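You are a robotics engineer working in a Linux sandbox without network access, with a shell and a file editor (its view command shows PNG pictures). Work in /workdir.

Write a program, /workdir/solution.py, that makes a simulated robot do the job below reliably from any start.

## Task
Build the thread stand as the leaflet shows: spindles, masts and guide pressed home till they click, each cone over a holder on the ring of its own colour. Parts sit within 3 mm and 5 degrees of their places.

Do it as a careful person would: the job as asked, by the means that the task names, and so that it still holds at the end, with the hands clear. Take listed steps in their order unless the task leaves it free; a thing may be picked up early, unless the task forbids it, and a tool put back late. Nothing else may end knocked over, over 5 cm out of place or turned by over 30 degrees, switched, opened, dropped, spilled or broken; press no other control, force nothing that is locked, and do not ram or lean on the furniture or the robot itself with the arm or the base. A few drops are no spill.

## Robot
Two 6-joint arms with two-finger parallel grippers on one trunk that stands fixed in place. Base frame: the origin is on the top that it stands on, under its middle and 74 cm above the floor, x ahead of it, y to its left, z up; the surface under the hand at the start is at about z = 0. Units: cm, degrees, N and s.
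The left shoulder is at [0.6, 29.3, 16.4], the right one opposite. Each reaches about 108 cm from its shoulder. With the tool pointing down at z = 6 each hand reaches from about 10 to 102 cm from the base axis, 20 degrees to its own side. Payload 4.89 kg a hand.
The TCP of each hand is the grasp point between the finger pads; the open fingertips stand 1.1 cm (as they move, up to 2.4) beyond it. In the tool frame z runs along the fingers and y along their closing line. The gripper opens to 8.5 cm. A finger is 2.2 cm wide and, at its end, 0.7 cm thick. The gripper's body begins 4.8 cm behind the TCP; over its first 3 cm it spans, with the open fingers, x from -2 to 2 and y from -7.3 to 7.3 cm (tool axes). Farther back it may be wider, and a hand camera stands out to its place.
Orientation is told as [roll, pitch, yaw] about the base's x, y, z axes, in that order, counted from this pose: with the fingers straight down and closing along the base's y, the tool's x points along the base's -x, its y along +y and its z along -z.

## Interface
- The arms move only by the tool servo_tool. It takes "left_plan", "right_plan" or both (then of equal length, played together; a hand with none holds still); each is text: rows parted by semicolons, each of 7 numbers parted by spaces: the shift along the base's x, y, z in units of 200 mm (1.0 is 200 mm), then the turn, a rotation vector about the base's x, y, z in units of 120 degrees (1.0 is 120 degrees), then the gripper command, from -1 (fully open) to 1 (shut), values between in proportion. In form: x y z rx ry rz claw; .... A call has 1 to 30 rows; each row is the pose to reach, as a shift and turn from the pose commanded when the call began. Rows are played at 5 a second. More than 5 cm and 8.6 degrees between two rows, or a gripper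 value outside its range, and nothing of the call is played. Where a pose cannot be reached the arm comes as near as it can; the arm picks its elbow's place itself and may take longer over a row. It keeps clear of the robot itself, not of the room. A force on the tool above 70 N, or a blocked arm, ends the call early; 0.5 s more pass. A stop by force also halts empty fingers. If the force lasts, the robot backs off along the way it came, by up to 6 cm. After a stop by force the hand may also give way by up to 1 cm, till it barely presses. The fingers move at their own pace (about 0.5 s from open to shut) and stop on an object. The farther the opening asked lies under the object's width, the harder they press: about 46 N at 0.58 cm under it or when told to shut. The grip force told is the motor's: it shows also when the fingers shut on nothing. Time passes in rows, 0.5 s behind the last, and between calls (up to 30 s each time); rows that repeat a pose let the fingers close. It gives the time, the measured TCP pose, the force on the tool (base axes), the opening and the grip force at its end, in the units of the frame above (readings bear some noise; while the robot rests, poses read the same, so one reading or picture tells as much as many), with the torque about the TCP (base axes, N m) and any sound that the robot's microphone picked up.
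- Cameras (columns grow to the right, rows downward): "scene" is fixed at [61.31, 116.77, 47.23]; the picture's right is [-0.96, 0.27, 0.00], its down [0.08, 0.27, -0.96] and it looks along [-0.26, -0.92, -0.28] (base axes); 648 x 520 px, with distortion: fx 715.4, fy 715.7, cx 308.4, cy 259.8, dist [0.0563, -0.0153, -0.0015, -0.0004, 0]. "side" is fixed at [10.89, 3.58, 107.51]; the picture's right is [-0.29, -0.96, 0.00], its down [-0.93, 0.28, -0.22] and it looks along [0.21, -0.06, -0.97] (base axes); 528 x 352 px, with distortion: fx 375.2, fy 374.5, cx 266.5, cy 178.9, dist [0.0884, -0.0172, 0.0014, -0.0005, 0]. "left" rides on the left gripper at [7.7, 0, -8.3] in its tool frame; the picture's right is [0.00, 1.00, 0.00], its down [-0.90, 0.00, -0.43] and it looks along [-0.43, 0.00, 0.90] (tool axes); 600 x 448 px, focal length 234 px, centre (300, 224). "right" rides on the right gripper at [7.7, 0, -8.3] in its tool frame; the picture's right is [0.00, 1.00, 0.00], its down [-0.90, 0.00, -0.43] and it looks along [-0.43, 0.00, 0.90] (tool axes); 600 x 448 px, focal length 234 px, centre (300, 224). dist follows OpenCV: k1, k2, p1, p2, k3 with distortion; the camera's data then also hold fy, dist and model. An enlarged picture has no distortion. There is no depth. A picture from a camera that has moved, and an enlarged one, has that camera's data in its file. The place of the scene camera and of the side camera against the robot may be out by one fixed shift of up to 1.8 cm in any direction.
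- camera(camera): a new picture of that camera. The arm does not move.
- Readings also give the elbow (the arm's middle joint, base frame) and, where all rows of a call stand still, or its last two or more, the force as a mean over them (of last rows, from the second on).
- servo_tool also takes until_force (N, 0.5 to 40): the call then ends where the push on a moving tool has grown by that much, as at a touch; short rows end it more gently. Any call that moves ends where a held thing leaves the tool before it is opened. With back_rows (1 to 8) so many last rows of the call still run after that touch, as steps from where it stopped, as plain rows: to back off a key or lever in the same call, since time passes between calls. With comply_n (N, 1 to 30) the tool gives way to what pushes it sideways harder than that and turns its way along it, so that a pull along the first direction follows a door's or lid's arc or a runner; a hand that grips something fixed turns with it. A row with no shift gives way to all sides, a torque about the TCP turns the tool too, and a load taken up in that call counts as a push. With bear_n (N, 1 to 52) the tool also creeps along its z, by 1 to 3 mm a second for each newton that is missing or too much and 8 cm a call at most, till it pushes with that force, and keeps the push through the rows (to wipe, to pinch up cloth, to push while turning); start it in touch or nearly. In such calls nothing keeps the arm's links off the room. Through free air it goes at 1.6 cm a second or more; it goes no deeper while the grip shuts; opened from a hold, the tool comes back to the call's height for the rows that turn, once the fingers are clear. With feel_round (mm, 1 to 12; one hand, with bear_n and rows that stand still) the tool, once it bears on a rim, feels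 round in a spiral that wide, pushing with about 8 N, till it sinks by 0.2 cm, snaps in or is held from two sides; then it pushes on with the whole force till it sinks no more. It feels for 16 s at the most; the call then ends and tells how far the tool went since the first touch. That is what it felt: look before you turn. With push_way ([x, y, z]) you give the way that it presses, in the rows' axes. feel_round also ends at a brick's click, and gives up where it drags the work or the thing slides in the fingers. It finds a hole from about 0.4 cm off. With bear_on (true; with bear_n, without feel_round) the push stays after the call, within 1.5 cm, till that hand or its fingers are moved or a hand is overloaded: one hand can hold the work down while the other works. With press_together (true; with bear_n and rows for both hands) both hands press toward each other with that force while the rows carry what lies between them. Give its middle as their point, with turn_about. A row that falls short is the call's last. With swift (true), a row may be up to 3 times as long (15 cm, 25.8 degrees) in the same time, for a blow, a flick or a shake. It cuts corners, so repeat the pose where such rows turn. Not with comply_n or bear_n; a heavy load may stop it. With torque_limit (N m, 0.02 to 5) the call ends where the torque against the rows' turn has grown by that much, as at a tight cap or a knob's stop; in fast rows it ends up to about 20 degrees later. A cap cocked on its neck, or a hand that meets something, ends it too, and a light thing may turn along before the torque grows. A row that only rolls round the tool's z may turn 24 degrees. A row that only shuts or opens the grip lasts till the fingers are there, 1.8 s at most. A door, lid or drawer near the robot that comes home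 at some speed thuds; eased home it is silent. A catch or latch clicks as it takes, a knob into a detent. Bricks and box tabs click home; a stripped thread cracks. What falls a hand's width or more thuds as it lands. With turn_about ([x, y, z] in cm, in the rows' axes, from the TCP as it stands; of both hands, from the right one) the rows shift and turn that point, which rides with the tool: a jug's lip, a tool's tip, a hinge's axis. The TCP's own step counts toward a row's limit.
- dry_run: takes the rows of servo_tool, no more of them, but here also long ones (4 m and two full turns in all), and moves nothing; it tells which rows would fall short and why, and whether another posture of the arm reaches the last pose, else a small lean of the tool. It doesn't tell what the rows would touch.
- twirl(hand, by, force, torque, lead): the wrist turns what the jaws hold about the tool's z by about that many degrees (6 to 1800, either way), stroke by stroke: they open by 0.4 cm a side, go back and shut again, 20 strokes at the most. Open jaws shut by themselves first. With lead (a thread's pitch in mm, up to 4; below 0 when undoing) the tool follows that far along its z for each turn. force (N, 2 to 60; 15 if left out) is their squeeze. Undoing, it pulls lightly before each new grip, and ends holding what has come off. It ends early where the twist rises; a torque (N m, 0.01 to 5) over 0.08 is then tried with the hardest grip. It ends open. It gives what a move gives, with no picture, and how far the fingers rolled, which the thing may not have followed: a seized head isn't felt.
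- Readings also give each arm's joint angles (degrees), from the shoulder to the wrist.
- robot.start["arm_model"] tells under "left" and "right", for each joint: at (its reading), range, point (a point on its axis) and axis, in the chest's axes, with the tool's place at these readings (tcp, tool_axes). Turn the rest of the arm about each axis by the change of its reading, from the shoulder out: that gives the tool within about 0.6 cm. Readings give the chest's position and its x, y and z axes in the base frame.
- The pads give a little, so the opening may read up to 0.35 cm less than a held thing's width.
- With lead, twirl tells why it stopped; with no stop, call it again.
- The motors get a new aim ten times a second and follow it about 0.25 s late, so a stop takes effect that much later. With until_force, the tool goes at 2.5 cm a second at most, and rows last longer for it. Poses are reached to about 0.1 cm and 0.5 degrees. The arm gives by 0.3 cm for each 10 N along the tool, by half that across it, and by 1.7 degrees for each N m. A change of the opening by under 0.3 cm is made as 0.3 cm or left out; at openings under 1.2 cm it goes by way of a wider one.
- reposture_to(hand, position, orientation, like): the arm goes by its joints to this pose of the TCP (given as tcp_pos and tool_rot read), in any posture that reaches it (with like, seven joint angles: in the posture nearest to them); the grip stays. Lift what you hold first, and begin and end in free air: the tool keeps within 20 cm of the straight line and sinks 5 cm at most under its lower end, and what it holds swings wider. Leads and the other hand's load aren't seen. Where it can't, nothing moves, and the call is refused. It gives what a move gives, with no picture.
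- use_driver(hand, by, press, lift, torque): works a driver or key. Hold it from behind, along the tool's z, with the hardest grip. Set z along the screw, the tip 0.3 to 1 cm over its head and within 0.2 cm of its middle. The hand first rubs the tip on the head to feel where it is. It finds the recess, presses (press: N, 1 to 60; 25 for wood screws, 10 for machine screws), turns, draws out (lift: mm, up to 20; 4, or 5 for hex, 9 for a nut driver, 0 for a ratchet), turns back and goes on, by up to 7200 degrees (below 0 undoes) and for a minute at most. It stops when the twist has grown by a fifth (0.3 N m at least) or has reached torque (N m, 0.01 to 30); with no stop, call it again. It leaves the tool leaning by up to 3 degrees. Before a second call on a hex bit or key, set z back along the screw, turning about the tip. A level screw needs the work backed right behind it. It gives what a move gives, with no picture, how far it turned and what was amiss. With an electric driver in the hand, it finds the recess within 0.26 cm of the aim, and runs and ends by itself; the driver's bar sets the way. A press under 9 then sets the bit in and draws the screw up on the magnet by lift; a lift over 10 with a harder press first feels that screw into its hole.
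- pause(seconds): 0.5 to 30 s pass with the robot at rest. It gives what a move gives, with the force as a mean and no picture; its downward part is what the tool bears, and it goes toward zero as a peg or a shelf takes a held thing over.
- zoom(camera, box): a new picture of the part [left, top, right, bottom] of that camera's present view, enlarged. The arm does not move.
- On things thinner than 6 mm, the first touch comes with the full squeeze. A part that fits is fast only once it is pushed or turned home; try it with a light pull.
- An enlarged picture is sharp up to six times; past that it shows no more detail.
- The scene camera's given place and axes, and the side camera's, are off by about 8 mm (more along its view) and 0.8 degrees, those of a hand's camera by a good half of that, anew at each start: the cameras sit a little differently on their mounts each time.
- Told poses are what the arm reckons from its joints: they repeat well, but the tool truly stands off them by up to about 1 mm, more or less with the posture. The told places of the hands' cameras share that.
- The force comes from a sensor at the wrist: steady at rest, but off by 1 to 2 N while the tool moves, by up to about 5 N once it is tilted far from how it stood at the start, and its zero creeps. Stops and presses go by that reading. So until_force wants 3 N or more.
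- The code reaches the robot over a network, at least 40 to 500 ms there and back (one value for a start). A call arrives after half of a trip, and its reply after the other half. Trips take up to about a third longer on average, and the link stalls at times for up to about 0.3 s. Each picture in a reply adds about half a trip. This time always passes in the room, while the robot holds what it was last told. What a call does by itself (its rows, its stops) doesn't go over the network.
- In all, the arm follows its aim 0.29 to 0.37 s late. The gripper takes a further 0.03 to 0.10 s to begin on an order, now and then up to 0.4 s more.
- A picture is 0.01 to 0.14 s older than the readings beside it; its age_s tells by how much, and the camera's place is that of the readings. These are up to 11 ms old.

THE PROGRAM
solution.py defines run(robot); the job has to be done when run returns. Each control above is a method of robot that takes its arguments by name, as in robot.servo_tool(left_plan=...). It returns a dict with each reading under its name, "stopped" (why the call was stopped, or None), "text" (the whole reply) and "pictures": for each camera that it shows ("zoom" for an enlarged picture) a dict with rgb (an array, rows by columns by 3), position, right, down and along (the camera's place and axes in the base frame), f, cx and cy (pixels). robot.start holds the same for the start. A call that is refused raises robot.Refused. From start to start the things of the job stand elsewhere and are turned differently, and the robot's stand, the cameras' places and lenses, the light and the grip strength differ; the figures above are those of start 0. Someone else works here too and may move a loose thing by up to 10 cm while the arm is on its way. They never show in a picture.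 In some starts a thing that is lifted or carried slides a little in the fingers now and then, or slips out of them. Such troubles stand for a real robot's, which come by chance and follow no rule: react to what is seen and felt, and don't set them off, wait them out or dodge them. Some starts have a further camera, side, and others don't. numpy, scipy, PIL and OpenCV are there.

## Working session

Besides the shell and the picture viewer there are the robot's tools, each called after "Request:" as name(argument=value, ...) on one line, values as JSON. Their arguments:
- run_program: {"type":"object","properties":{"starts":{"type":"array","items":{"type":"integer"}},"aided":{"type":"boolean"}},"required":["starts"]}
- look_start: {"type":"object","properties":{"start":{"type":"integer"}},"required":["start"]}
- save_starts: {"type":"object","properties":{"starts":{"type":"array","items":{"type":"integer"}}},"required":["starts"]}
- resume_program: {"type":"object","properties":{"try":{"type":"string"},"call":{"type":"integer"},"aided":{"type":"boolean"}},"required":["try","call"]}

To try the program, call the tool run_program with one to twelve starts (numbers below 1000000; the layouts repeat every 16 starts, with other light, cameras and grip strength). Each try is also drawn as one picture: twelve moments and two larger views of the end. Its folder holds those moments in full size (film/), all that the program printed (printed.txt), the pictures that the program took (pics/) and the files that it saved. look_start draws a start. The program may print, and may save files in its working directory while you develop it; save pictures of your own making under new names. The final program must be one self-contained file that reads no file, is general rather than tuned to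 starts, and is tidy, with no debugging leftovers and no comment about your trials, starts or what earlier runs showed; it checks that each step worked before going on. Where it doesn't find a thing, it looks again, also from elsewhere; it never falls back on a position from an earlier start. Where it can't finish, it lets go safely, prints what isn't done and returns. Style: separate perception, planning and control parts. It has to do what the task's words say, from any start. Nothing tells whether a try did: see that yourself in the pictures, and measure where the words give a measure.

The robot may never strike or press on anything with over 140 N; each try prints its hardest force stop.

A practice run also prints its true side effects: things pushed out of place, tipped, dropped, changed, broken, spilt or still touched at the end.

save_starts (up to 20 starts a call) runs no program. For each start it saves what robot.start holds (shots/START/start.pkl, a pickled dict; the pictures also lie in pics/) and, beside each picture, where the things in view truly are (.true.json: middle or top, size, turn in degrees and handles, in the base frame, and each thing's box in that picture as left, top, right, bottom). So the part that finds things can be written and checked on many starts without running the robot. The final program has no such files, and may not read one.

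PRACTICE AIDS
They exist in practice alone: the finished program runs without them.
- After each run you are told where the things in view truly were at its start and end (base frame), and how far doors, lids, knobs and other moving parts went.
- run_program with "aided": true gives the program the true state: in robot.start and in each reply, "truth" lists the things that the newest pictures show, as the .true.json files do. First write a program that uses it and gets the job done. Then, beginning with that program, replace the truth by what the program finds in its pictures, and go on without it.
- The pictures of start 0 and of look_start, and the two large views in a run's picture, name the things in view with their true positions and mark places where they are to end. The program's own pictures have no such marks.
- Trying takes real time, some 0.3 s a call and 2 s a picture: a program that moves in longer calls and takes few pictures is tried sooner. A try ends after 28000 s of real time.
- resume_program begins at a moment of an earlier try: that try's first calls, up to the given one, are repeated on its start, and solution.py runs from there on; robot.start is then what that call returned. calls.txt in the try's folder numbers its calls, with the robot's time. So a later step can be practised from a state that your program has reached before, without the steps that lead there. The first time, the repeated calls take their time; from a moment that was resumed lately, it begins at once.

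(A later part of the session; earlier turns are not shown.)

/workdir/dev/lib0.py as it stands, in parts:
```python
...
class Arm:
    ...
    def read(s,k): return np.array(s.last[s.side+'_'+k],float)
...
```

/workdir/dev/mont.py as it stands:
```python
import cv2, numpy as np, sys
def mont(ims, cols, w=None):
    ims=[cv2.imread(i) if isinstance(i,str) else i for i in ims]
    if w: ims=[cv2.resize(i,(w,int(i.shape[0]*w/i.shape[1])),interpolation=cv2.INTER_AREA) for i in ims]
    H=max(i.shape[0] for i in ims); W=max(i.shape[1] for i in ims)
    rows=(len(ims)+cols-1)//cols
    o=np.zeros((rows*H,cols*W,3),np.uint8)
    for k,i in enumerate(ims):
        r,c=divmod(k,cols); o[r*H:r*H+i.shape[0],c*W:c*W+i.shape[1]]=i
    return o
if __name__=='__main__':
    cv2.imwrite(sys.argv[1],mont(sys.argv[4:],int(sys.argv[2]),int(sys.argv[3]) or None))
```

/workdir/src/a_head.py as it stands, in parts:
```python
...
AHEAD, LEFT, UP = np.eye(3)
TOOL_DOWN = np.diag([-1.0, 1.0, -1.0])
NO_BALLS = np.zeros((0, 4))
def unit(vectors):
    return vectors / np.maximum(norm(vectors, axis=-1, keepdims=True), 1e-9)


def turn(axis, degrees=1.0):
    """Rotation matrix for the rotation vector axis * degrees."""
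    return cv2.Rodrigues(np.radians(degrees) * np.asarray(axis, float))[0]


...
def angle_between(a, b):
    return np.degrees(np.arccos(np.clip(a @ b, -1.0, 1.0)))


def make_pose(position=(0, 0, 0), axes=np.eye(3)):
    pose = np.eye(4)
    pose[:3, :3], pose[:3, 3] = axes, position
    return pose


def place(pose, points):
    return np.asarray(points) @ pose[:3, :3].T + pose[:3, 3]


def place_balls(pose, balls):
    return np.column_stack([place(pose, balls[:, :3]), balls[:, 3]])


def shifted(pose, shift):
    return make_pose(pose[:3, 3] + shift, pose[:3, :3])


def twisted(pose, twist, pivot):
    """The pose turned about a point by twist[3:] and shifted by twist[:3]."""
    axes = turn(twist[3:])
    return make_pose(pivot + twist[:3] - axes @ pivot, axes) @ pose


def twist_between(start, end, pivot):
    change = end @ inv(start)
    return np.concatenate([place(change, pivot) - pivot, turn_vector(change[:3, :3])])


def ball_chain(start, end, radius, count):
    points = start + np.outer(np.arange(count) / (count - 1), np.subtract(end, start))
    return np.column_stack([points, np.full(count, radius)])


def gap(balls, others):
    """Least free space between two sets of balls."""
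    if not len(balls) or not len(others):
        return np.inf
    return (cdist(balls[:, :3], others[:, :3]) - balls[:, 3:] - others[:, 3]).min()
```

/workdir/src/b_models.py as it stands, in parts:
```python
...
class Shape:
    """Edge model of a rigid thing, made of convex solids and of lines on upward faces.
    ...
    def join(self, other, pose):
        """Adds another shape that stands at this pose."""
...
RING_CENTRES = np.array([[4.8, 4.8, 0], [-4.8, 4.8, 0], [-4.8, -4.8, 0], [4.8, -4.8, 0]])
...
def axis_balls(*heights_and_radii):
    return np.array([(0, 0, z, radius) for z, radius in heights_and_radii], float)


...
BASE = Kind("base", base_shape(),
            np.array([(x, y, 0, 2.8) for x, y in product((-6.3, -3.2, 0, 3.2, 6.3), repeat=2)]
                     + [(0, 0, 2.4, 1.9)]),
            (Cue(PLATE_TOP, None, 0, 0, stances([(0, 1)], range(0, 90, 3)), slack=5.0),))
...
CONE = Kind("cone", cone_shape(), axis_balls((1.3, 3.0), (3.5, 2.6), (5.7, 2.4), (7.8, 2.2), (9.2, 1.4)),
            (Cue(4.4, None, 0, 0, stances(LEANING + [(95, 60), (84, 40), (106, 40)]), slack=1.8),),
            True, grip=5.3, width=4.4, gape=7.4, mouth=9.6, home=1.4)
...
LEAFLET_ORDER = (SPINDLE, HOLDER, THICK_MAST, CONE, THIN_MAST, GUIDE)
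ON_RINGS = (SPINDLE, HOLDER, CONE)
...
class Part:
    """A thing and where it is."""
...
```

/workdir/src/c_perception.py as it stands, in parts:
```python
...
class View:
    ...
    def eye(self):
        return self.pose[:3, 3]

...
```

View /workdir/dev/a.png

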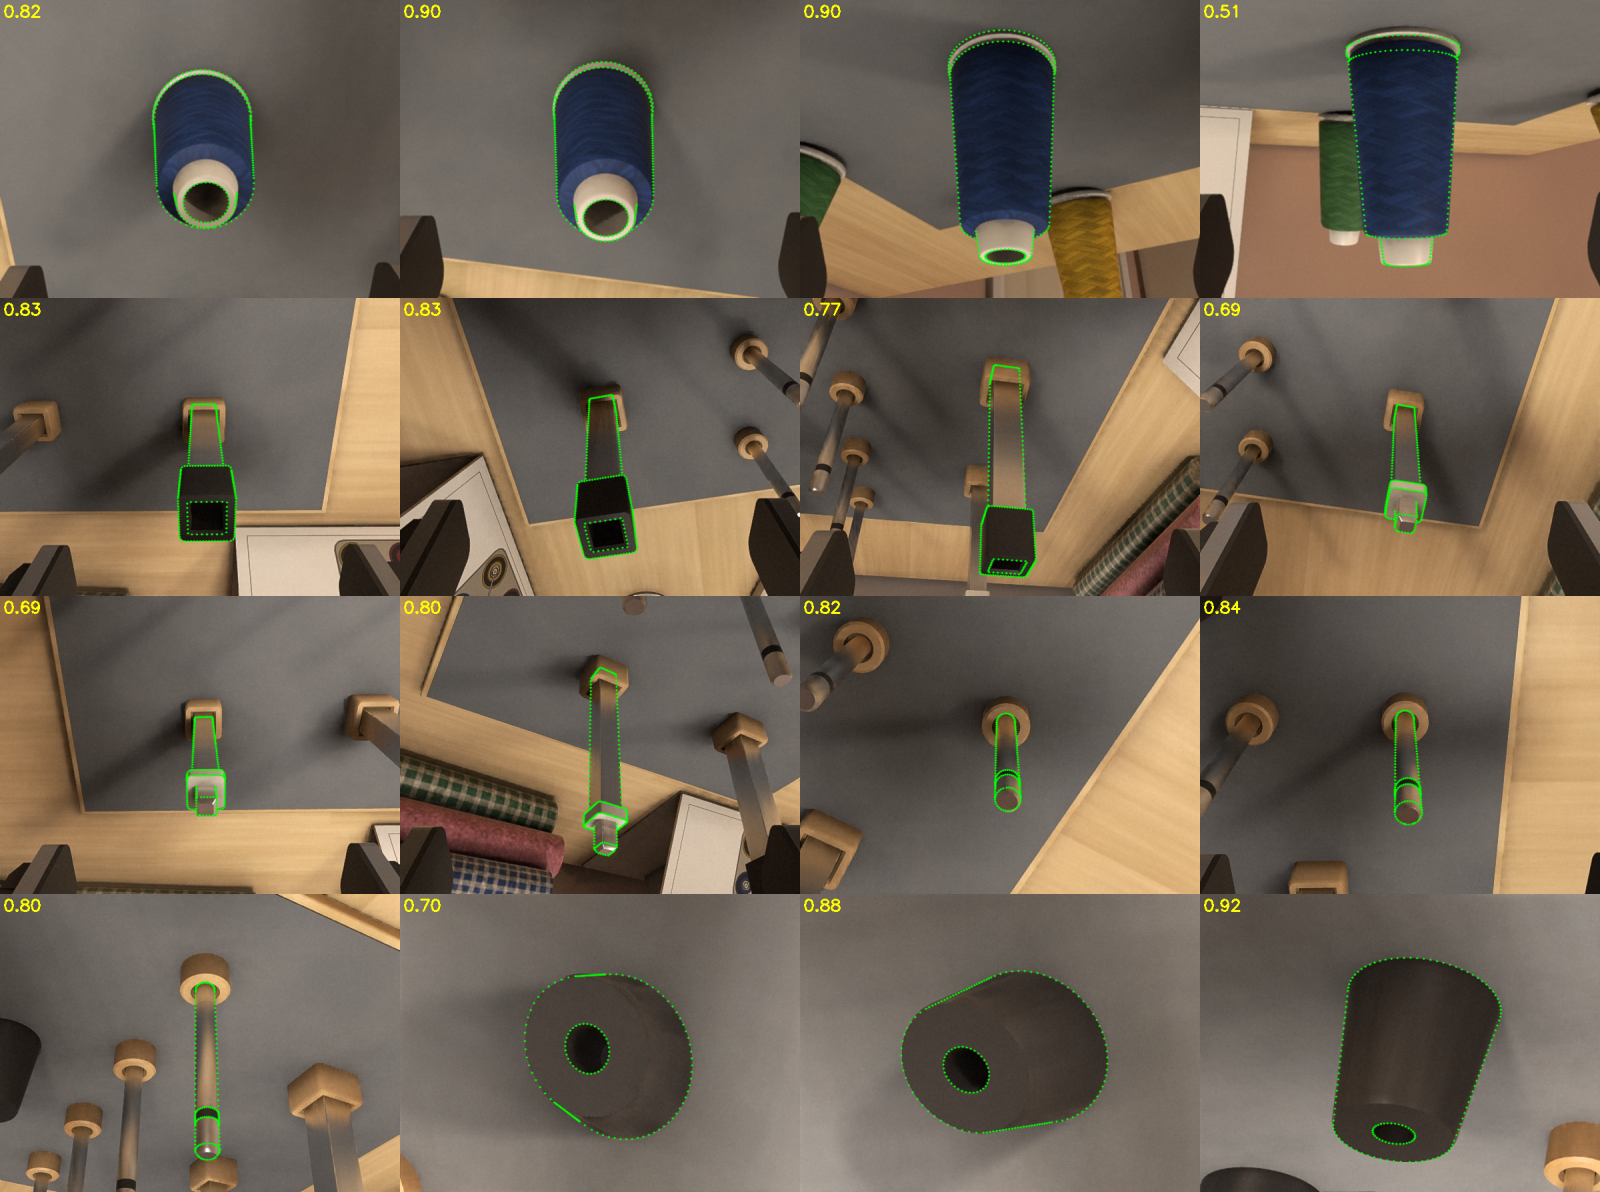

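```bash
cd /workdir && python3 dev/mont.py dev/b.png 2 0 start0/pics/000_scene.png start0/pics/000_side.png start0/pics/000_left.png start0/pics/000_right.png && python3 -c "
import pickle
s=pickle.load(open('shots/0/start.pkl','rb'))
print({k:v for k,v in s.items() if k not in('pictures',)})
"; cat runs/005_start14/printed.txt | head -80; ls shots/0 shots/0/pics
```

```text
{'stopped': None, 'text': 't: 0.0\nleft_tcp_pos: [55.75, 6.31, 34.94]\nleft_tool_rot: [0.0, 0.0, 0.0]\nleft_force: [0.0, 0.0, 0.0]\nleft_torque: [0.0, 0.0, 0.0]\nleft_opening: 8.5\nleft_finger_force: 0.1\nleft_joint angles: [23.0, 14.4, 0.0, 73.2, 87.7, 90.0, 23.0]\nleft_elbow: [15.51, 37.18, 57.6]\nright_tcp_pos: [50.33, -39.47, 31.6]\nright_tool_rot: [-0.1, 0.0, 0.1]\nright_force: [0.0, 0.0, 0.0]\nright_torque: [0.0, 0.0, 0.0]\nright_opening: 8.5\nright_finger_force: 0.0\nright_joint angles: [-14.3, -9.2, 0.0, 103.0, 93.8, 90.1, -14.3]\nright_elbow: [-0.4, -39.6, 58.4]\nchest position: [0.02, -0.01, 16.41]\nchest axes: [[1.0, 0.0004, 0.0], [-0.0004, 1.0, 0.0], [0.0, 0.0, 1.0]]', 't': 0.0, 'left_tcp_pos': [55.75, 6.31, 34.94], 'left_tool_rot': [0.0, 0.0, 0.0], 'left_force': [0.0, 0.0, 0.0], 'left_torque': [0.0, 0.0, 0.0], 'left_opening': 8.5, 'left_finger_force': 0.1, 'left_joint angles': [23.0, 14.4, 0.0, 73.2, 87.7, 90.0, 23.0], 'left_elbow': [15.51, 37.18, 57.6], 'right_tcp_pos': [50.33, -39.47, 31.6], 'right_tool_rot': [-0.1, 0.0, 0.1], 'right_force': [0.0, 0.0, 0.0], 'right_torque': [0.0, 0.0, 0.0], 'right_opening': 8.5, 'right_finger_force': 0.0, 'right_joint angles': [-14.3, -9.2, 0.0, 103.0, 93.8, 90.1, -14.3], 'right_elbow': [-0.4, -39.6, 58.4], 'chest position': [0.02, -0.01, 16.41], 'chest axes': [[1.0, 0.0004, 0.0], [-0.0004, 1.0, 0.0], [0.0, 0.0, 1.0]], 'arm_model': {'left': {'at': [23.02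, 14.43, 0.0, 73.25, 87.7, 89.98, 23.02], 'range': [[-170.0, 170.0], [-95.0, 112.0], [0.0, 0.0], [2.0, 164.0], [-66.0, 273.0], [-170.0, 170.0], [-175.0, 175.0]], 'point': [[6.0, 42.0, 0.0], [0.6, 29.3, 0.0], [0.6, 29.3, 0.0], [15.48, 37.21, 41.16], [51.52, 21.89, 42.75], [46.56, 10.21, 42.75], [55.76, 6.29, 32.75]], 'axis': [[0.0, 0.0, -1.0], [0.3911, 0.9203, 0.0], [0.0, 0.0, 0.0], [0.3911, 0.9203, 0.0], [-0.3911, -0.9203, 0.0], [0.9203, -0.3911, 0.0004], [-0.0002, 0.0004, 1.0]], 'slides': [False, False, False, False, False, False, False], 'tcp': [55.77, 6.29, 18.55], 'tool_axes': [[-1.0, 0.0001, -0.0002], [0.0001, 1.0, -0.0004], [0.0002, -0.0004, -1.0]]}, 'right': {'at': [-14.25, -9.22, 0.0, 102.96, 93.78, 90.12, -14.28], 'range': [[-170.0, 170.0], [-95.0, 112.0], [0.0, 0.0], [2.0, 164.0], [-66.0, 273.0], [-170.0, 170.0], [-175.0, 175.0]], 'point': [[6.0, -42.0, 0.0], [9.4, -28.62, 0.0], [9.4, -28.62, 0.0], [-0.43, -39.64, 41.95], [37.48, -49.28, 39.4], [40.61, -36.97, 39.4], [50.3, -39.45, 29.4]], 'axis': [[0.0, 0.0, 1.0], [0.2462, 0.9692, 0.0], [0.0, 0.0, 0.0], [0.2462, 0.9692, 0.0], [-0.2462, -0.9692, 0.0], [-0.9692, 0.2462, -0.0006], [0.0001, -0.0022, -1.0]], 'slides': [False, False, False, False, False, False, False], 'tcp': [50.31, -39.48, 15.2], 'tool_axes': [[-1.0, -0.0005, -0.0001], [-0.0005, 1.0, -0.0022], [0.0001, -0.0022, -1.0]]}}}
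thick mast [ 44. -24.   7.] -> [35.5 -2.3  0. ]
   down cmd [ 44.  -24.   12.2] at [ 43.97 -23.99  12.24] F [-0.1  0.7  0.4] op 4.28 0.0 {}
   shut cmd [ 44.  -24.   12.2] at [ 43.95 -23.99  12.26] F [0.6 0.4 1. ] op 2.16 59.5 {}
   up cmd [ 44. -24.  26.] at [ 43.98 -23.98  26.05] F [ 0.5  0.7 -0.8] op 2.16 58.8 {}
   hover cmd [35.5 -2.3 15.6] at [35.53 -2.31 15.57] F [0.4 0.9 0.1] op 2.16 58.6 {}
   held {'name': 'thick mast', 'centre': [35.6, -2.3, 10.3], 'size': [2.2, 2.2, 12.4], 'yaw': -77.0, 'tilt': 0, 'foot_top_z': [4.1, 16.5]}
STOP stopped in row 12 (right hand): the force on the tool changed by as much as was asked; the commanded pose now lies on the row's line, as far along as the tool got
   touch cmd [35.5  -2.26 12.97] at [35.5  -2.26 12.97] F [-0.3  0.8  1.2] op 2.16 58.7 {'stopped in row 12 (right hand)': "the force on the tool changed by as much as was asked; the commanded pose now lies on the row's line, as far along as the tool got"}
   truth {'name': 'thick mast', 'centre': [35.5, -2.3, 7.7], 'size': [2.2, 2.2, 12.4], 'yaw': -77.0, 'tilt': 0, 'foot_top_z': [1.5, 13.9]}
   press cmd [35.5  -2.26 12.77] at [35.5  -2.25 12.96] F [-0.9  0.4  5.5] op 2.16 58.3 {}
   press cmd [35.5  -2.26 12.57] at [35.51 -2.24 12.96] F [-1.6 -0.2 10.3] op 2.16 58.8 {}
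   press cmd [35.5  -2.26 12.37] at [35.52 -2.22 12.95] F [-2.2 -0.7 15.7] op 2.16 58.6 {}
   press cmd [35.5  -2.26 12.17] at [35.55 -2.26 12.94] F [-3.7 -0.1 20.4] op 2.16 58.2 {}
   press cmd [35.5  -2.26 11.97] at [35.45 -2.28 12.84] F [-7.  -4.1 24.3] op 2.16 59.1 {'heard': 'snap'}
   truth {'name': 'thick mast', 'centre': [35.5, -2.3, 7.6], 'size': [2.2, 2.2, 12.4], 'yaw': -77.0, 'tilt': 0, 'foot_top_z': [1.4, 13.8]}
   ease cmd [35.45 -2.28 12.84] at [35.42 -2.29 12.84] F [-0.5  0.1  0.5] op 2.16 58.6 {}
   pull cmd [35.45 -2.28 12.94] at [35.42 -2.29 12.84] F [ 0.3  0.4 -2.6] op 2.16 59.2 {}
   open cmd [35.45 -2.28 12.84] at [35.42 -2.29 12.84] F [0.7 0.5 0.2] op 4.32 0.1 {}
   truth {'name': 'thick mast', 'centre': [35.5, -2.3, 7.6], 'size': [2.2, 2.2, 12.4], 'yaw': -77.0, 'tilt': 0, 'foot_top_z': [1.4, 13.8]}
thin mast [ 44.  -35.    6.7] -> [35.5 -2.3  0. ]
   down cmd [ 44. -35.   9.] at [ 44.   -35.08   8.97] F [0.2 0.6 0.1] op 4.32 0.1 {}
   shut cmd [ 44. -35.   9.] at [ 43.99 -35.08   8.95] F [0.4 0.7 0. ] op 1.36 58.0 {}
   up cmd [ 44. -35.  27.] at [ 44.03 -35.02  27.03] F [ 0.3  0.3 -0.6] op 1.36 58.5 {}
   hover cmd [35.5 -2.3 22.6] at [35.47 -2.32 22.57] F [ 0.6  0.5 -0.5] op 1.36 58.3 {}
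   held {'name': 'thin mast', 'centre': [35.5, -2.3, 20.3], 'size': [1.6, 1.6, 11.8], 'yaw': -77.0, 'tilt': 0, 'foot_top_z': [14.4, 26.2]}
STOP stopped in row 13 (right hand): the force on the tool changed by as much as was asked; the commanded pose now lies on the row's line, as far along as the tool got
   touch cmd [35.5  -2.29 19.66] at [35.5  -2.29 19.66] F [-0.1  0.3  1. ] op 1.36 58.4 {'stopped in row 13 (right hand)': "the force on the tool changed by as much as was asked; the commanded pose now lies on the row's line, as far along as the tool got"}
   truth {'name': 'thin mast', 'centre': [35.5, -2.3, 17.4], 'size': [1.6, 1.6, 11.8], 'yaw': -77.0, 'tilt': 0, 'foot_top_z': [11.5, 23.3]}
   press cmd [35.5  -2.29 19.46] at [35.5  -2.29 19.65] F [-0.7  0.   5.3] op 1.36 58.5 {}
   press cmd [35.5  -2.29 19.26] at [35.5  -2.28 19.65] F [-1.7 -1.  10. ] op 1.36 58.6 {}
   press cmd [35.5  -2.29 19.06] at [35.52 -2.31 19.64] F [-2.4  0.6 14.6] op 1.36 58.0 {}
   press cmd [35.5  -2.29 18.86] at [35.52 -2.28 19.64] F [-3.4 -1.5 19.3] op 1.36 58.2 {}
   press cmd [35.5  -2.29 18.66] at [35.54 -2.3  19.63] F [-4.3 -0.4 24.5] op 1.36 57.6 {}
   press cmd [35.5  -2.29 18.46] at [35.5  -2.28 19.53] F [-4.  -0.2 27.3] op 1.36 58.1 {'heard': 'snap'}
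   truth {'name': 'thin mast', 'centre': [35.5, -2.3, 17.3], 'size': [1.6, 1.6, 11.8], 'yaw': -77.0, 'tilt': 0, 'foot_top_z': [11.4, 23.2]}
   ease cmd [35.5  -2.28 19.53] at [35.49 -2.27 19.53] F [-0.4  1.   0.7] op 1.36 58.1 {}
   pull cmd [35.5  -2.28 19.63] at [35.49 -2.29 19.53] F [ 0.  2. -3.] op 1.36 57.9 {}
   open cmd [35.5  -2.28 19.53] at [35.51 -2.35 19.5 ] F [0.3 0.5 0.1] op 4.28 0.0 {}
   truth {'name': 'thin mast', 'centre': [35.5, -2.3, 17.3], 'size': [1.6, 1.6, 11.8], 'yaw': -77.0, 'tilt': 0, 'foot_top_z': [11.4, 23.2]}
thread guide [28.3 30.   2.4] -> [35.5 -2.3  0. ]
   down cmd [28.3 30.   4.7] at [28.31 29.95  4.66] F [ 0.5 -0.1 -0.4] op 4.28 0.1 {}
   shut cmd [28.3 30.   4.7] at [28.29 29.95  4.7 ] F [ 0.6 -0.8  0.3] op 2.4 58.3 {}
   up cmd [28.3 30.  31. ] at [28.27 29.95 30.95] F [ 0.5 -0.7 -0.5] op 2.4 58.7 {}
   hover cmd [35.5 -2.3 28.1] at [35.57 -2.36 28.09] F [ 0.5 -0.5  0.2] op 2.4 58.9 {}
   held {'name': 'thread guide', 'centre': [35.6, -2.4, 25.7], 'size': [10.8, 10.8, 3.1], 'yaw': 13.0, 'tilt': 0, 'foot_top_z': [24.1, 27.3]}
STOP stopped in row 7 (left hand): the force on the tool changed by as much as was asked; the commanded pose now lies on the row's line, as far along as the tool got
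   touch cmd [35.54 -2.35 26.89] at [35.54 -2.35 26.89] F [ 0.5 -0.2  0.4] op 2.4 58.7 {'stopped in row 7 (left hand)': "the force on the tool changed by as much as was asked; the commanded pose now lies on the row's line, as far along as the tool got"}
   truth {'name': 'thread guide', 'centre': [35.6, -2.4, 24.5], 'size': [10.8, 10.8, 3.1], 'yaw': 13.0, 'tilt': 0, 'foot_top_z': [23.0, 26.1]}
   press cmd [35.54 -2.35 26.69] at [35.53 -2.35 26.86] F [0.2 0.1 2.4] op 2.4 58.7 {}
   press cmd [35.54 -2.35 26.49] at [35.49 -2.33 26.42] F [ 0.4 -0.2  0.2] op 2.4 59.3 {}
   press cmd [35.54 -2.35 26.29] at [35.49 -2.33 26.25] F [ 0.6 -0.7 -0.3] op 2.4 58.1 {}
   press cmd [35.54 -2.35 26.09] at [35.46 -2.33 26.03] F [ 0.7 -0.4 -0.3] op 2.4 58.8 {}
   press cmd [35.54 -2.35 25.89] at [35.46 -2.3  25.84] F [ 0.7  0.2 -0.5] op 2.4 58.6 {}
   press cmd [35.54 -2.35 25.69] at [35.47 -2.31 25.83] F [0.4 0.3 3.8] op 2.4 58.4 {}
   press cmd [35.54 -2.35 25.49] at [35.48 -2.32 25.82] F [-0.1  0.7  8.6] op 2.4 59.0 {}
   press cmd [35.54 -2.35 25.29] at [35.48 -2.33 25.82] F [-0.3  1.  11.2] op 2.4 58.6 {}
   press cmd [35.54 -2.35 25.09] at [35.49 -2.33 25.82] F [-1.2  1.5 15.4] op 2.4 58.7 {}
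   press cmd [35.54 -2.35 24.89] at [35.49 -2.34 25.81] F [-1.8  2.4 20.2] op 2.4 59.2 {}
   press cmd [35.54 -2.35 24.69] at [35.5  -2.34 25.81] F [-2.5  3.2 24.6] op 2.4 58.9 {}
   press cmd [35.54 -2.35 24.49] at [35.5  -2.35 25.79] F [-3.   3.5 28.7] op 2.4 58.6 {'heard': 'snap'}
   truth {'name': 'thread guide', 'centre': [35.5, -2.3, 23.4], 'size': [10.8, 10.8, 3.1], 'yaw': 13.0, 'tilt': 0, 'foot_top_z': [21.8, 24.9]}
   ease cmd [35.5  -2.35 25.79] at [35.47 -2.31 25.72] F [0.1 0.4 0.1] op 2.4 58.6 {}
   pull cmd [35.5  -2.35 25.89] at [35.46 -2.3  25.72] F [ 0.7  0.1 -3.3] op 2.4 58.6 {}
   open cmd [35.5  -2.35 25.79] at [35.45 -2.31 25.78] F [0.7 0.2 0. ] op 4.24 0.1 {}
   truth {'name': 'thread guide', 'centre': [35.5, -2.3, 23.4], 'size': [10.8, 10.8, 3.1], 'yaw': 13.0, 'tilt': 0, 'foot_top_z': [21.8, 24.9]}
shots/0:
pics
start.pkl

shots/0/pics:
000_left.json
000_left.png
000_left.true.json
000_right.json
000_right.png
000_right.true.json
000_scene.json
000_scene.png
000_scene.true.json
000_side.json
000_side.png
000_side.true.json
```

View /workdir/dev/b.png

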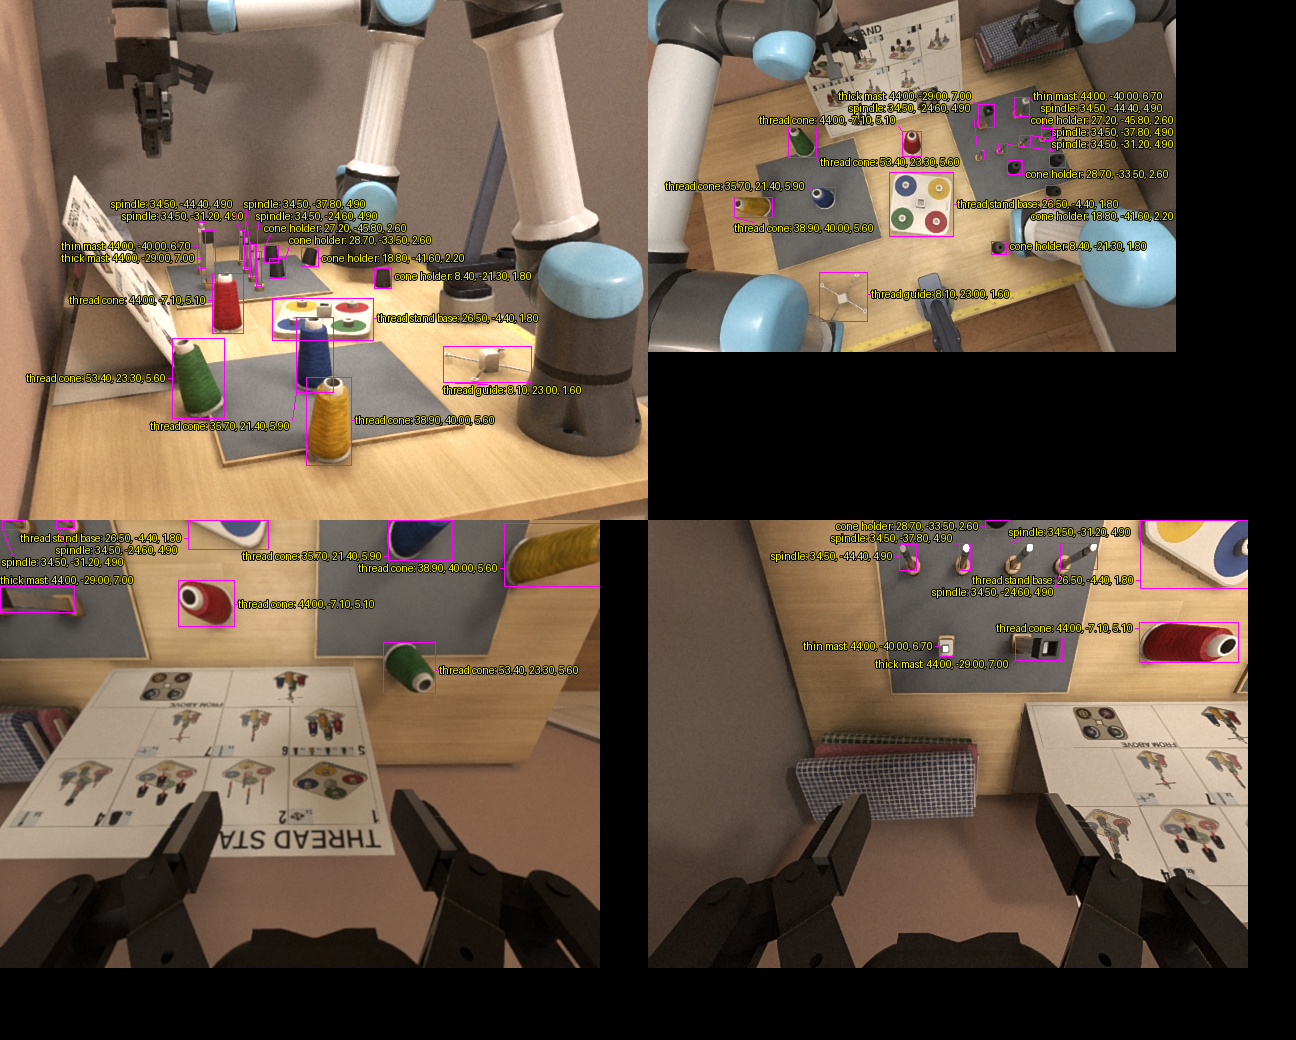

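```bash
cd /workdir && df -h . | tail -1 && ls runs/005_start14/pics | head -12 && head -20 runs/005_start14/calls.txt && cat > src/d_planning.py <<'EOF'
# =============================================================================
# Planning
# =============================================================================

UPPER_ARM, FOREARM, WRIST_LINK, WRIST_OFFSET, HAND_LENGTH = 42.5, 39.2, 10.0, 13.4, 24.2
WIDE_OPEN = 8.5
PAD_HALF_LENGTH, PAD_HALF_WIDTH = 1.9, 1.1
POST = np.vstack([[(1, y, z, 5.5) for y, z in product((-1.5, 1.5), (2, 8))],
                  ball_chain((-1.5, 0, 12), (-20, 0, 66), 3.5, 14)])
CRUISE_HEIGHT = 12.5   # nothing swings lower, since a cone may have been set down in the way
HOVER = 3.0            # a part is measured this far over the mouth of its seat
ROW_SHIFT, ROW_TURN = 4.0, 7.5

# The room round the rack, from the middle of its row of spindles.
TO_SIDE_WALL, TO_BACK_WALL, TO_EASEL, TO_EASEL_END, EASEL_TOP = 32.0, 39.5, 19.3, 50.5, 26.5
EASEL_NORMAL = unit(np.array([-26.0, 0, 16.7]))
TIGHTEST_ROOM = np.array([29.5, -24.5, 0])   # the arms keep to this until the rack has been seen


def hand_axes(yaw, pitch=0.0):
    return turn(UP, yaw) @ turn(LEFT, pitch) @ TOOL_DOWN


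def fingertip(opening):
    """How far the fingertips stand beyond the TCP."""
    return np.sqrt(5.7 ** 2 - (opening / 2 - 0.6) ** 2) - 3.3


def pad_balls(opening):
    return np.array([(x, side * (opening / 2 + 0.7), fingertip(opening) - back, 0.75)
                     for x, side, back in product((-0.5, 0.5), (-1, 1), (0.6, 1.5, 2.4, 3.3))])


def body_balls(opening):
    half = np.array([(0, 1.8 + 0.5 * opening, fingertip(opening) - 5.1, 1.6), (0, 3 + 0.3 * opening, -5, 1.9),
                     (0, 4.2 + 0.12 * opening, -7, 2.2), (0, 1.5, -7, 2.3), (0, 4, -9.5, 2.5),
                     (8.3, 0.8, -10.3, 2.6), (5.5, 1, -12.5, 2.2), (-4.2, 0.8, -11, 2.4)])
    return np.vstack([half, half * (1, -1, 1, 1), ball_chain(-11.5 * UP, -26.5 * UP, 4.4, 5)])


class Arm:
    """Geometry of the left (side 1) or right (side -1) arm.

    A posture holds its heading, the wrist's reach, the TCP's height and the three wrist angles.
    """

    def __init__(self, side):
        self.side = side
        self.shoulder = np.array([6.0, 42.0 * side, 16.4])

    def posture(self, tool):
        x, y, _ = place(tool, -HAND_LENGTH * UP) - self.shoulder
        reach = np.sqrt(max(x * x + y * y - WRIST_OFFSET ** 2, 0))
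        heading = np.degrees(np.arctan2(y, x) + np.arctan2(self.side * WRIST_OFFSET, reach))
        axes = turn(UP, -heading) @ tool[:3, :3] @ TOOL_DOWN
        angles = np.arctan2([axes[0, 2], -axes[1, 2], axes[1, 0]], [axes[2, 2], norm(axes[1, :2]), axes[1, 1]])
        return np.array([heading, reach, tool[2, 3], *np.degrees(angles)])

    def tool(self, posture):
        heading, reach, height, pitch, bank, roll = posture
        axes = turn(UP, heading) @ turn(LEFT, pitch) @ turn(AHEAD, bank) @ hand_axes(roll)
        wrist = self.shoulder + turn(UP, heading) @ (reach, -self.side * WRIST_OFFSET, 0)
        return make_pose([*(wrist + HAND_LENGTH * axes[:, 2])[:2], height], axes)

    def links(self, tool):
        """Balls of the arm up to the forearm, balls of the wrist, and whether the joints allow it."""
        heading, reach, _, pitch, bank, roll = self.posture(tool)
        frame = make_pose(self.shoulder, turn(UP, heading))
        inward = -self.side * LEFT
        wrist = place(inv(frame) @ tool, -HAND_LENGTH * UP)
        end = wrist - WRIST_LINK * turn(LEFT, pitch)[:, 0] - WRIST_OFFSET * inward
        bend = np.arccos(np.clip((end @ end - UPPER_ARM ** 2 - FOREARM ** 2) / (2 * UPPER_ARM * FOREARM), -1, 1))
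        lift = np.arctan2(end[0], end[2]) - np.arctan2(FOREARM * np.sin(bend), UPPER_ARM + FOREARM * np.cos(bend))
        lift, bend = np.degrees([lift, bend])
        elbow = UPPER_ARM * turn(LEFT, lift)[:, 2]
        allowed = (reach > 8 and 15 < bend < 161 and lift > -85 and -55 < lift + bend - pitch < 260
                   and abs(bank) < 66 and abs(roll) < 171 and abs(heading) < 130)
        arm = np.vstack([axis_balls((-15, 7.6)), ball_chain(-10 * UP, 1.5 * UP, 6.3, 4),
                         ball_chain(4 * inward, 15.8 * inward, 6.3, 4),
                         ball_chain(13.8 * inward, elbow + 13.8 * inward, 5.4, 10),
                         ball_chain(elbow + 1.5 * inward, elbow + 15 * inward, 6.1, 4),
                         ball_chain(elbow + 0.7 * inward, end + 0.7 * inward, 4.3, 10)])
        joints = np.vstack([ball_chain(end - 1.3 * inward, end + WRIST_OFFSET * inward, 4.4, 5),
                            ball_chain(end + WRIST_OFFSET * inward, wrist, 4.8, 3)])
        return place_balls(frame, arm), place_balls(frame, joints), allowed

    def balls(self, tool, opening):
        hand = np.vstack([pad_balls(opening), body_balls(opening)])
        return np.vstack([*self.links(tool)[:2], place_balls(tool, hand)])

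    def swing(self, start, goal):
        """Poses that lead round the arm's own column from one pose to another."""
        first, last = self.posture(start), self.posture(goal)
        return in_rows(lambda share: self.tool(first + share * (last - first)), ROW_SHIFT)


def in_rows(pose_at, step):
    """Poses along a path, near enough to each other to be played as rows."""
    probes = [pose_at(share) for share in np.linspace(0, 1, 7)]
    twists = np.array([twist_between(a, b, a[:3, 3]) for a, b in zip(probes, probes[1:])])
    count = 1 + int(6 * max(norm(twists[:, :3], axis=1).max() / step, norm(twists[:, 3:], axis=1).max() / ROW_TURN))
    return [pose_at((k + 1) / count) for k in range(count)]


def straight(start, goal, step=ROW_SHIFT):
    twist = twist_between(start, goal, start[:3, 3])
    return in_rows(lambda share: twisted(start, share * twist, start[:3, 3]), step)


@dataclass(eq=False)
class Seat:
    """A place on the stand for one part."""
    kind: Kind
    offset: np.ndarray
    colour: str = None
    filled: bool = False

    def takes(self, part):
        return part.kind is self.kind and part.colour in (None, self.colour)

    def __str__(self):
        return self.kind.name + (f" on the {self.colour} ring" if self.colour else "")


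class Bench:
    """What is known of the stand, the loose parts and the room."""

    def __init__(self):
        self.base = None
        self.seats = []
        self.loose = []
        self.rack = TIGHTEST_ROOM

    def lay_out_seats(self, ring_colours):
        for kind in LEAFLET_ORDER:
            places = zip(RING_CENTRES, ring_colours) if kind in ON_RINGS else [(np.zeros(3), None)]
            self.seats += [Seat(kind, centre + kind.home * UP, colour) for centre, colour in places]

    def seated(self, seat):
        return Part(seat.kind, self.base @ make_pose(seat.offset), seat.colour if seat.kind is CONE else None)

    def stand_shape(self):
        """The stand as built so far. Parts that sit with play only hide what lies behind them."""
        shape = Shape().join(BASE.shape, np.eye(4))
        for seat in self.seats:
            if seat.filled:
                shape.join(seat.kind.shape, make_pose(seat.offset), with_edges=seat.kind.clicks)
        return shape

    def loose_balls(self, but=None):
        return np.vstack([NO_BALLS] + [part.balls for part in self.loose if part is not but])

    def balls(self, but=None):
        base = NO_BALLS if self.base is None else place_balls(self.base, BASE.balls)
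        return np.vstack([base, self.loose_balls(but)] + [self.seated(s).balls for s in self.seats if s.filled])

    def lacks(self, kind, colour):
        """Whether there are more empty seats for such parts than such parts are known."""
        wanted = Part(kind, None, colour)
        return (sum(seat.takes(wanted) and not seat.filled for seat in self.seats)
                > sum(part.kind is kind and part.colour == colour for part in self.loose))


@dataclass
class Space:
    """The free space of one arm."""
    arm: Arm
    things: np.ndarray
    other_arm: np.ndarray
    rack: np.ndarray

    def room_gap(self, balls):
        points = balls[:, :3] - self.rack
        x, y, z = points.T
        easel = np.max([(points - TO_EASEL * AHEAD) @ EASEL_NORMAL, y - TO_EASEL_END, z - EASEL_TOP], axis=0)
        return (np.min([y + TO_SIDE_WALL, TO_BACK_WALL - x, easel], axis=0) - balls[:, 3]).min()

    def clearance(self, tool, opening, load=NO_BALLS):
        """Least free space round the arm at this pose, less a margin from walls and from the robot."""
        arm, wrist, allowed = self.arm.links(tool)
        if not allowed:
            return -np.inf
        body = place_balls(tool, body_balls(opening))
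        hand = np.vstack([body, place_balls(tool, np.vstack([pad_balls(opening), load]))])
        whole = np.vstack([arm, wrist, hand])
        floor = min((balls[:, 2] - balls[:, 3]).min() for balls in (body, wrist))
        return min(gap(whole[5:], self.things), gap(whole, self.other_arm) - 2.0, gap(whole, POST) - 1.0,
                   gap(hand, arm) - 0.7, self.room_gap(whole) - 0.7, floor - 0.8)

    def route(self, start, goal, opening, load=NO_BALLS):
        """Legs of a clear way (out, across and in), or None."""
        hand = np.vstack([pad_balls(opening), body_balls(opening), load])
        at_start, at_goal = (self.clearance(pose, opening, load) for pose in (start, goal))
        if at_goal < 0:
            return None

        def is_clear(leg, least):
            return all(self.clearance(pose, opening, load) >= least for pose in leg)

        def raised(pose, height, least):
            balls = place_balls(pose, hand)
            rise = max(0.0, height - (balls[:, 2] - balls[:, 3]).min())
            for way in (UP, unit(UP - 2 * pose[:3, 2]), -pose[:3, 2]):
                top = shifted(pose, way * rise / max(way[2], 0.3))
                if is_clear(straight(pose, top, 1.5), min(0.2, least - 0.4)):
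                    return top
            return None

        for height in CRUISE_HEIGHT + np.array([0, 4, 8, 13, 18, 24]):
            out, over = raised(start, height, at_start), raised(goal, height, at_goal)
            if out is not None and over is not None:
                across = self.arm.swing(out, over)
                ends = min(self.clearance(pose, opening, load) for pose in (out, over))
                roomy = all(gap(place_balls(pose, hand), self.things) > 2.0 for pose in across)
                if roomy and is_clear(across, min(0.5, ends - 0.3)):
                    return [straight(start, out, 3.0), across, straight(over, goal, 3.0)]
        return None


def tightness(clearance):
    """Cost of a pose that leaves little room."""
    return np.inf if clearance < 0.05 else 30 / min(clearance + 0.2, 2.0) - 15


def squared_up(part):
    """The part's pose as it is to be gripped: upright if nearly so, a round part with y level."""
    axis = part.pose[:3, 2]
    if angle_between(axis, UP) < 6:
        pivot = place(part.pose, part.kind.grip * UP)
        pose = twisted(part.pose, np.concatenate([np.zeros(3), np.degrees(np.cross(axis, UP))]), pivot)
        return make_pose(pose[:3, 3]) if part.kind.is_round else pose
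    level = unit(np.cross(UP, axis))
    axes = np.column_stack([np.cross(level, axis), level, axis])
    return make_pose(part.pose[:3, 3], axes) if part.kind.is_round else part.pose


def grasp_pose(part, yaw, lean):
    """Pose of the tool that grips the part, turned about its axis and leaning against it."""
    kind, axes = part.kind, hand_axes(yaw, lean)
    pads = kind.grip + PAD_HALF_LENGTH * abs(axes[2, 2]) + 0.9 * abs(axes[2, 0])
    tool = squared_up(part) @ make_pose(pads * UP + (PAD_HALF_LENGTH - fingertip(kind.width)) * axes[:, 2], axes)
    tips = [(x * PAD_HALF_WIDTH, y * (kind.gape / 2 + 0.7), fingertip(kind.width))
            for x, y in product((-1, 1), repeat=2)]
    return shifted(tool, max(0.0, part.corners[:, 2].min() + 0.1 - place(tool, tips)[:, 2].min()) * UP)


def stand_off(part, tool):
    """The pose back along the tool's axis at which the fingertips are well clear of the part."""
    corners = place(inv(tool), part.corners)
    depth = min(fingertip(part.kind.width) - corners[:, 2].min(), 5.0)
    return shifted(tool, -(depth + 2.5) * tool[:3, 2])


def yaws(kind):
    return range(0, 360, 15 if kind.is_round else 90)


def seat_poses(space, seated, in_hand):
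    """(cost, tool pose) for each way to hold a part on its seat, the best first."""
    kind, options = seated.kind, []
    for yaw in yaws(kind):
        tool = seated.pose @ make_pose(axes=turn(UP, yaw)) @ inv(in_hand)
        hover = shifted(tool, (kind.mouth - kind.home + HOVER) * UP)
        room = min(space.clearance(tool, kind.gape), space.clearance(hover, kind.gape))
        options.append((tightness(room) + 4 * tool[0, 0] + 4, tool))
    return sorted((option for option in options if option[0] < np.inf), key=lambda option: option[0])


def grasp_options(space, part, seated):
    """(cost, tool pose) for each grasp with which this arm can both take and seat the part."""
    options = []
    for lean in (0, -15, 15, -25, 25, -35, 35, -45, 45, -55, 55, -65, 65, -75, 75, -90, 90):
        if options and min(cost for cost, _ in options) < abs(lean):
            break
        tools = [tool for tool in (grasp_pose(part, yaw, lean) for yaw in yaws(part.kind))
                 if tool[2, 2] < -0.25 and abs(tool[2, 1]) < 0.3]
        seatings = tools and seat_poses(space, seated, inv(tools[0]) @ squared_up(part))
        for tool in tools if seatings else []:
            room = min(space.clearance(pose, part.kind.gape) for pose in [tool, *straight(tool, stand_off(part, tool))])
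            _, reach, _, _, _, roll = space.arm.posture(tool)
            strain = 0.04 * abs(roll) + 0.1 * abs(reach - 35) + 60 * abs(tool[2, 1]) + abs(lean)
            options.append((tightness(room) + strain + seatings[0][0], tool))
    return [option for option in options if option[0] < np.inf]


EOF
cat > dev/t2.py <<'EOF'
import pickle,time,sys,json,glob
exec(''.join(open('../src/'+f).read() for f in ('a_head.py','b_models.py','c_perception.py','d_planning.py')))
np.set_printoptions(suppress=True,linewidth=200,precision=1)
def truth(s):
    out={}
    for f in glob.glob(f'../shots/{s}/pics/*.true.json'):
        d=json.load(open(f))
        for t in (d['things'] if isinstance(d,dict) else d):
            out[(t['name'],tuple(t['centre']))]=t
    return list(out.values())
if __name__=='__main__':
  print(open('../shots/0/pics/000_side.true.json').read()[:1500])
  for s in range(16):
    st=pickle.load(open(f'../shots/{s}/start.pkl','rb')); T=truth(s)
    sp=np.mean([t['centre'] for t in T if t['name']=='spindle'],0)
    print(s,len(T),st['left_tcp_pos'],st['left_tool_rot'],st['right_tcp_pos'],st['right_tool_rot'],sp,[t['centre'] for t in T if 'base' in t['name']])
EOF
cd dev && python3 t2.py
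```

```text
/dev/vda        252G  1.7G   80G   3% /
000_left.json
000_left.png
000_right.json
000_right.png
000_scene.json
000_scene.png
000_side.json
000_side.png
005_left.json
005_left.png
006_zoom.json
006_zoom.png
1 2.2 s servo_tool
2 4.6 s servo_tool
3 6.8 s servo_tool
4 6.9 s camera
5 7.2 s zoom
6 7.4 s zoom
7 10.1 s servo_tool
8 10.2 s camera
9 10.4 s zoom
10 10.7 s zoom
11 13.1 s servo_tool
12 13.3 s camera
13 13.5 s zoom
14 13.7 s zoom
15 16.4 s servo_tool
16 17.8 s servo_tool
17 19.2 s servo_tool
18 19.4 s camera
19 19.6 s zoom
20 23.2 s servo_tool
{"time_s": 0.0, "things": [{"name": "thread stand base", "centre": [26.5, -4.4, 1.8], "size": [17.2, 17.2, 3.6], "yaw": -23.0, "tilt": 0, "foot_top_z": [0.0, 3.6], "box": [241, 172, 305, 236]}, {"name": "cone holder", "centre": [8.4, -21.3, 1.8], "size": [3.6, 3.6, 3.6], "yaw": 81.0, "tilt": 0, "foot_top_z": [0.0, 3.6], "box": [343, 241, 358, 254]}, {"name": "thread cone", "centre": [44.0, -7.1, 5.1], "size": [5.6, 5.6, 10.2], "yaw": 35.0, "tilt": 0, "foot_top_z": [0.0, 10.2], "box": [254, 131, 273, 156]}, {"name": "cone holder", "centre": [28.7, -33.5, 2.6], "size": [3.6, 3.6, 3.6], "yaw": 144.0, "tilt": 0, "foot_top_z": [0.8, 4.4], "box": [359, 160, 374, 174]}, {"name": "thread cone", "centre": [38.9, 40.0, 5.6], "size": [5.6, 5.6, 10.2], "yaw": 120.0, "tilt": 13, "foot_top_z": [-0.2, 11.4], "box": [86, 197, 124, 217]}, {"name": "cone holder", "centre": [18.8, -41.6, 2.2], "size": [3.6, 3.6, 3.6], "yaw": 33.0, "tilt": 16, "foot_top_z": [-0.2, 4.7], "box": [397, 185, 413, 197]}, {"name": "thread cone", "centre": [35.7, 21.4, 5.9], "size": [5.6, 5.6, 10.2], "yaw": 170.0, "tilt": 0, "foot_top_z": [0.8, 11.0], "box": [163, 187, 187, 209]}, {"name": "cone holder", "centre": [27.2, -45.8, 2.6], "size": [3.6, 3.6, 3.6],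 "yaw": 110.0, "tilt": 0, "foot_top_z": [0.8, 4.4], "box": [401, 153, 417, 167]}, {"name": "thread cone", "centre": [53.4, 23.3, 5.6], "size": [5.6, 5.6, 10.2], "yaw": -102.0, "tilt": 14, "foot_top_z": [-0.1, 11.4], "box": [140, 127, 168, 157]}, {"name": "spindle", 
0 16 [55.75, 6.31, 34.94] [0.0, 0.0, 0.0] [50.33, -39.47, 31.6] [-0.1, 0.0, 0.1] [ 34.5 -34.5   4.9] [[26.5, -4.4, 1.8]]
1 16 [54.98, 11.29, 26.17] [0.0, 0.0, 0.0] [50.78, -31.63, 25.33] [0.0, 0.0, 0.0] [ 33.9 -29.2   4.9] [[27.7, 0.9, 1.8]]
2 16 [58.27, 25.08, 25.91] [0.0, 0.0, 0.1] [52.32, -34.37, 30.25] [0.0, 0.0, 0.0] [ 34.5 -29.5   4.9] [[26.7, -0.4, 1.8]]
3 16 [49.34, 26.78, 32.2] [0.0, 0.0, 0.0] [62.17, -18.43, 26.51] [0.1, 0.0, 0.0] [ 34.5 -24.5   4.9] [[28.4, 4.1, 1.8]]
4 16 [54.79, 12.11, 27.83] [0.0, 0.0, 0.0] [55.91, -30.73, 26.68] [0.0, 0.0, 0.0] [ 34.5 -29.5   4.9] [[40.6, -1.3, 1.8]]
5 16 [65.42, 21.59, 27.55] [0.0, 0.0, -0.1] [52.62, -19.46, 34.81] [0.0, 0.1, 0.0] [ 34.5 -29.5   4.9] [[33.0, 0.8, 1.8]]
6 16 [55.15, 10.26, 27.13] [0.0, 0.0, 0.1] [67.86, -37.57, 27.62] [-0.1, 0.0, 0.1] [ 33.2 -32.5   4.9] [[36.8, -0.1, 1.8]]
7 16 [58.25, 25.04, 30.45] [0.0, 0.0, 0.0] [61.92, -20.78, 29.09] [0.0, 0.0, 0.0] [ 29.5 -24.5   4.9] [[25.4, 1.1, 1.8]]
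8 16 [54.37, 13.79, 24.24] [0.0, 0.0, 0.0] [63.7, -24.52, 25.76] [0.0, -0.1, 0.0] [ 34.5 -29.5   4.9] [[30.4, -0.6, 1.8]]
9 16 [65.05, 18.88, 26.11] [0.0, 0.0, 0.0] [53.01, -29.17, 28.4] [0.0, 0.0, 0.0] [ 34.5 -29.5   4.9] [[25.8, -1.0, 1.8]]
10 16 [56.89, 17.57, 32.19] [0.0, 0.0, 0.1] [57.72, -34.66, 33.75] [0.0, 0.0, 0.1] [ 34.5 -29.5   4.9] [[27.1, 0.5, 1.8]]
11 16 [38.64, -3.99, 33.45] [0.0, 0.0, 0.0] [26.18, -63.71, 33.86] [0.0, 0.0, 0.0] [ 34.5 -39.5   4.9] [[27.2, -10.7, 1.8]]
12 16 [53.99, 15.27, 27.39] [-0.1, -0.1, 0.0] [58.07, -32.61, 28.25] [0.0, 0.0, 0.0] [ 33.7 -30.9   4.9] [[38.9, 1.8, 1.8]]
13 16 [64.29, 7.61, 26.98] [0.0, 0.0, 0.0] [49.62, -41.9, 24.36] [0.0, 0.0, 0.1] [ 34.5 -29.5   4.9] [[29.2, 0.1, 1.8]]
14 16 [53.56, 16.77, 26.65] [0.0, 0.0, 0.0] [64.84, -43.38, 25.61] [0.0, 0.0, 0.0] [ 34.5 -29.5   4.9] [[35.5, -2.3, 1.8]]
15 16 [47.36, -1.94, 27.75] [0.1, 0.0, -0.2] [44.54, -60.4, 25.42] [0.0, 0.0, 0.1] [ 34.5 -39.5   4.9] [[35.5, -14.2, 1.8]]
```

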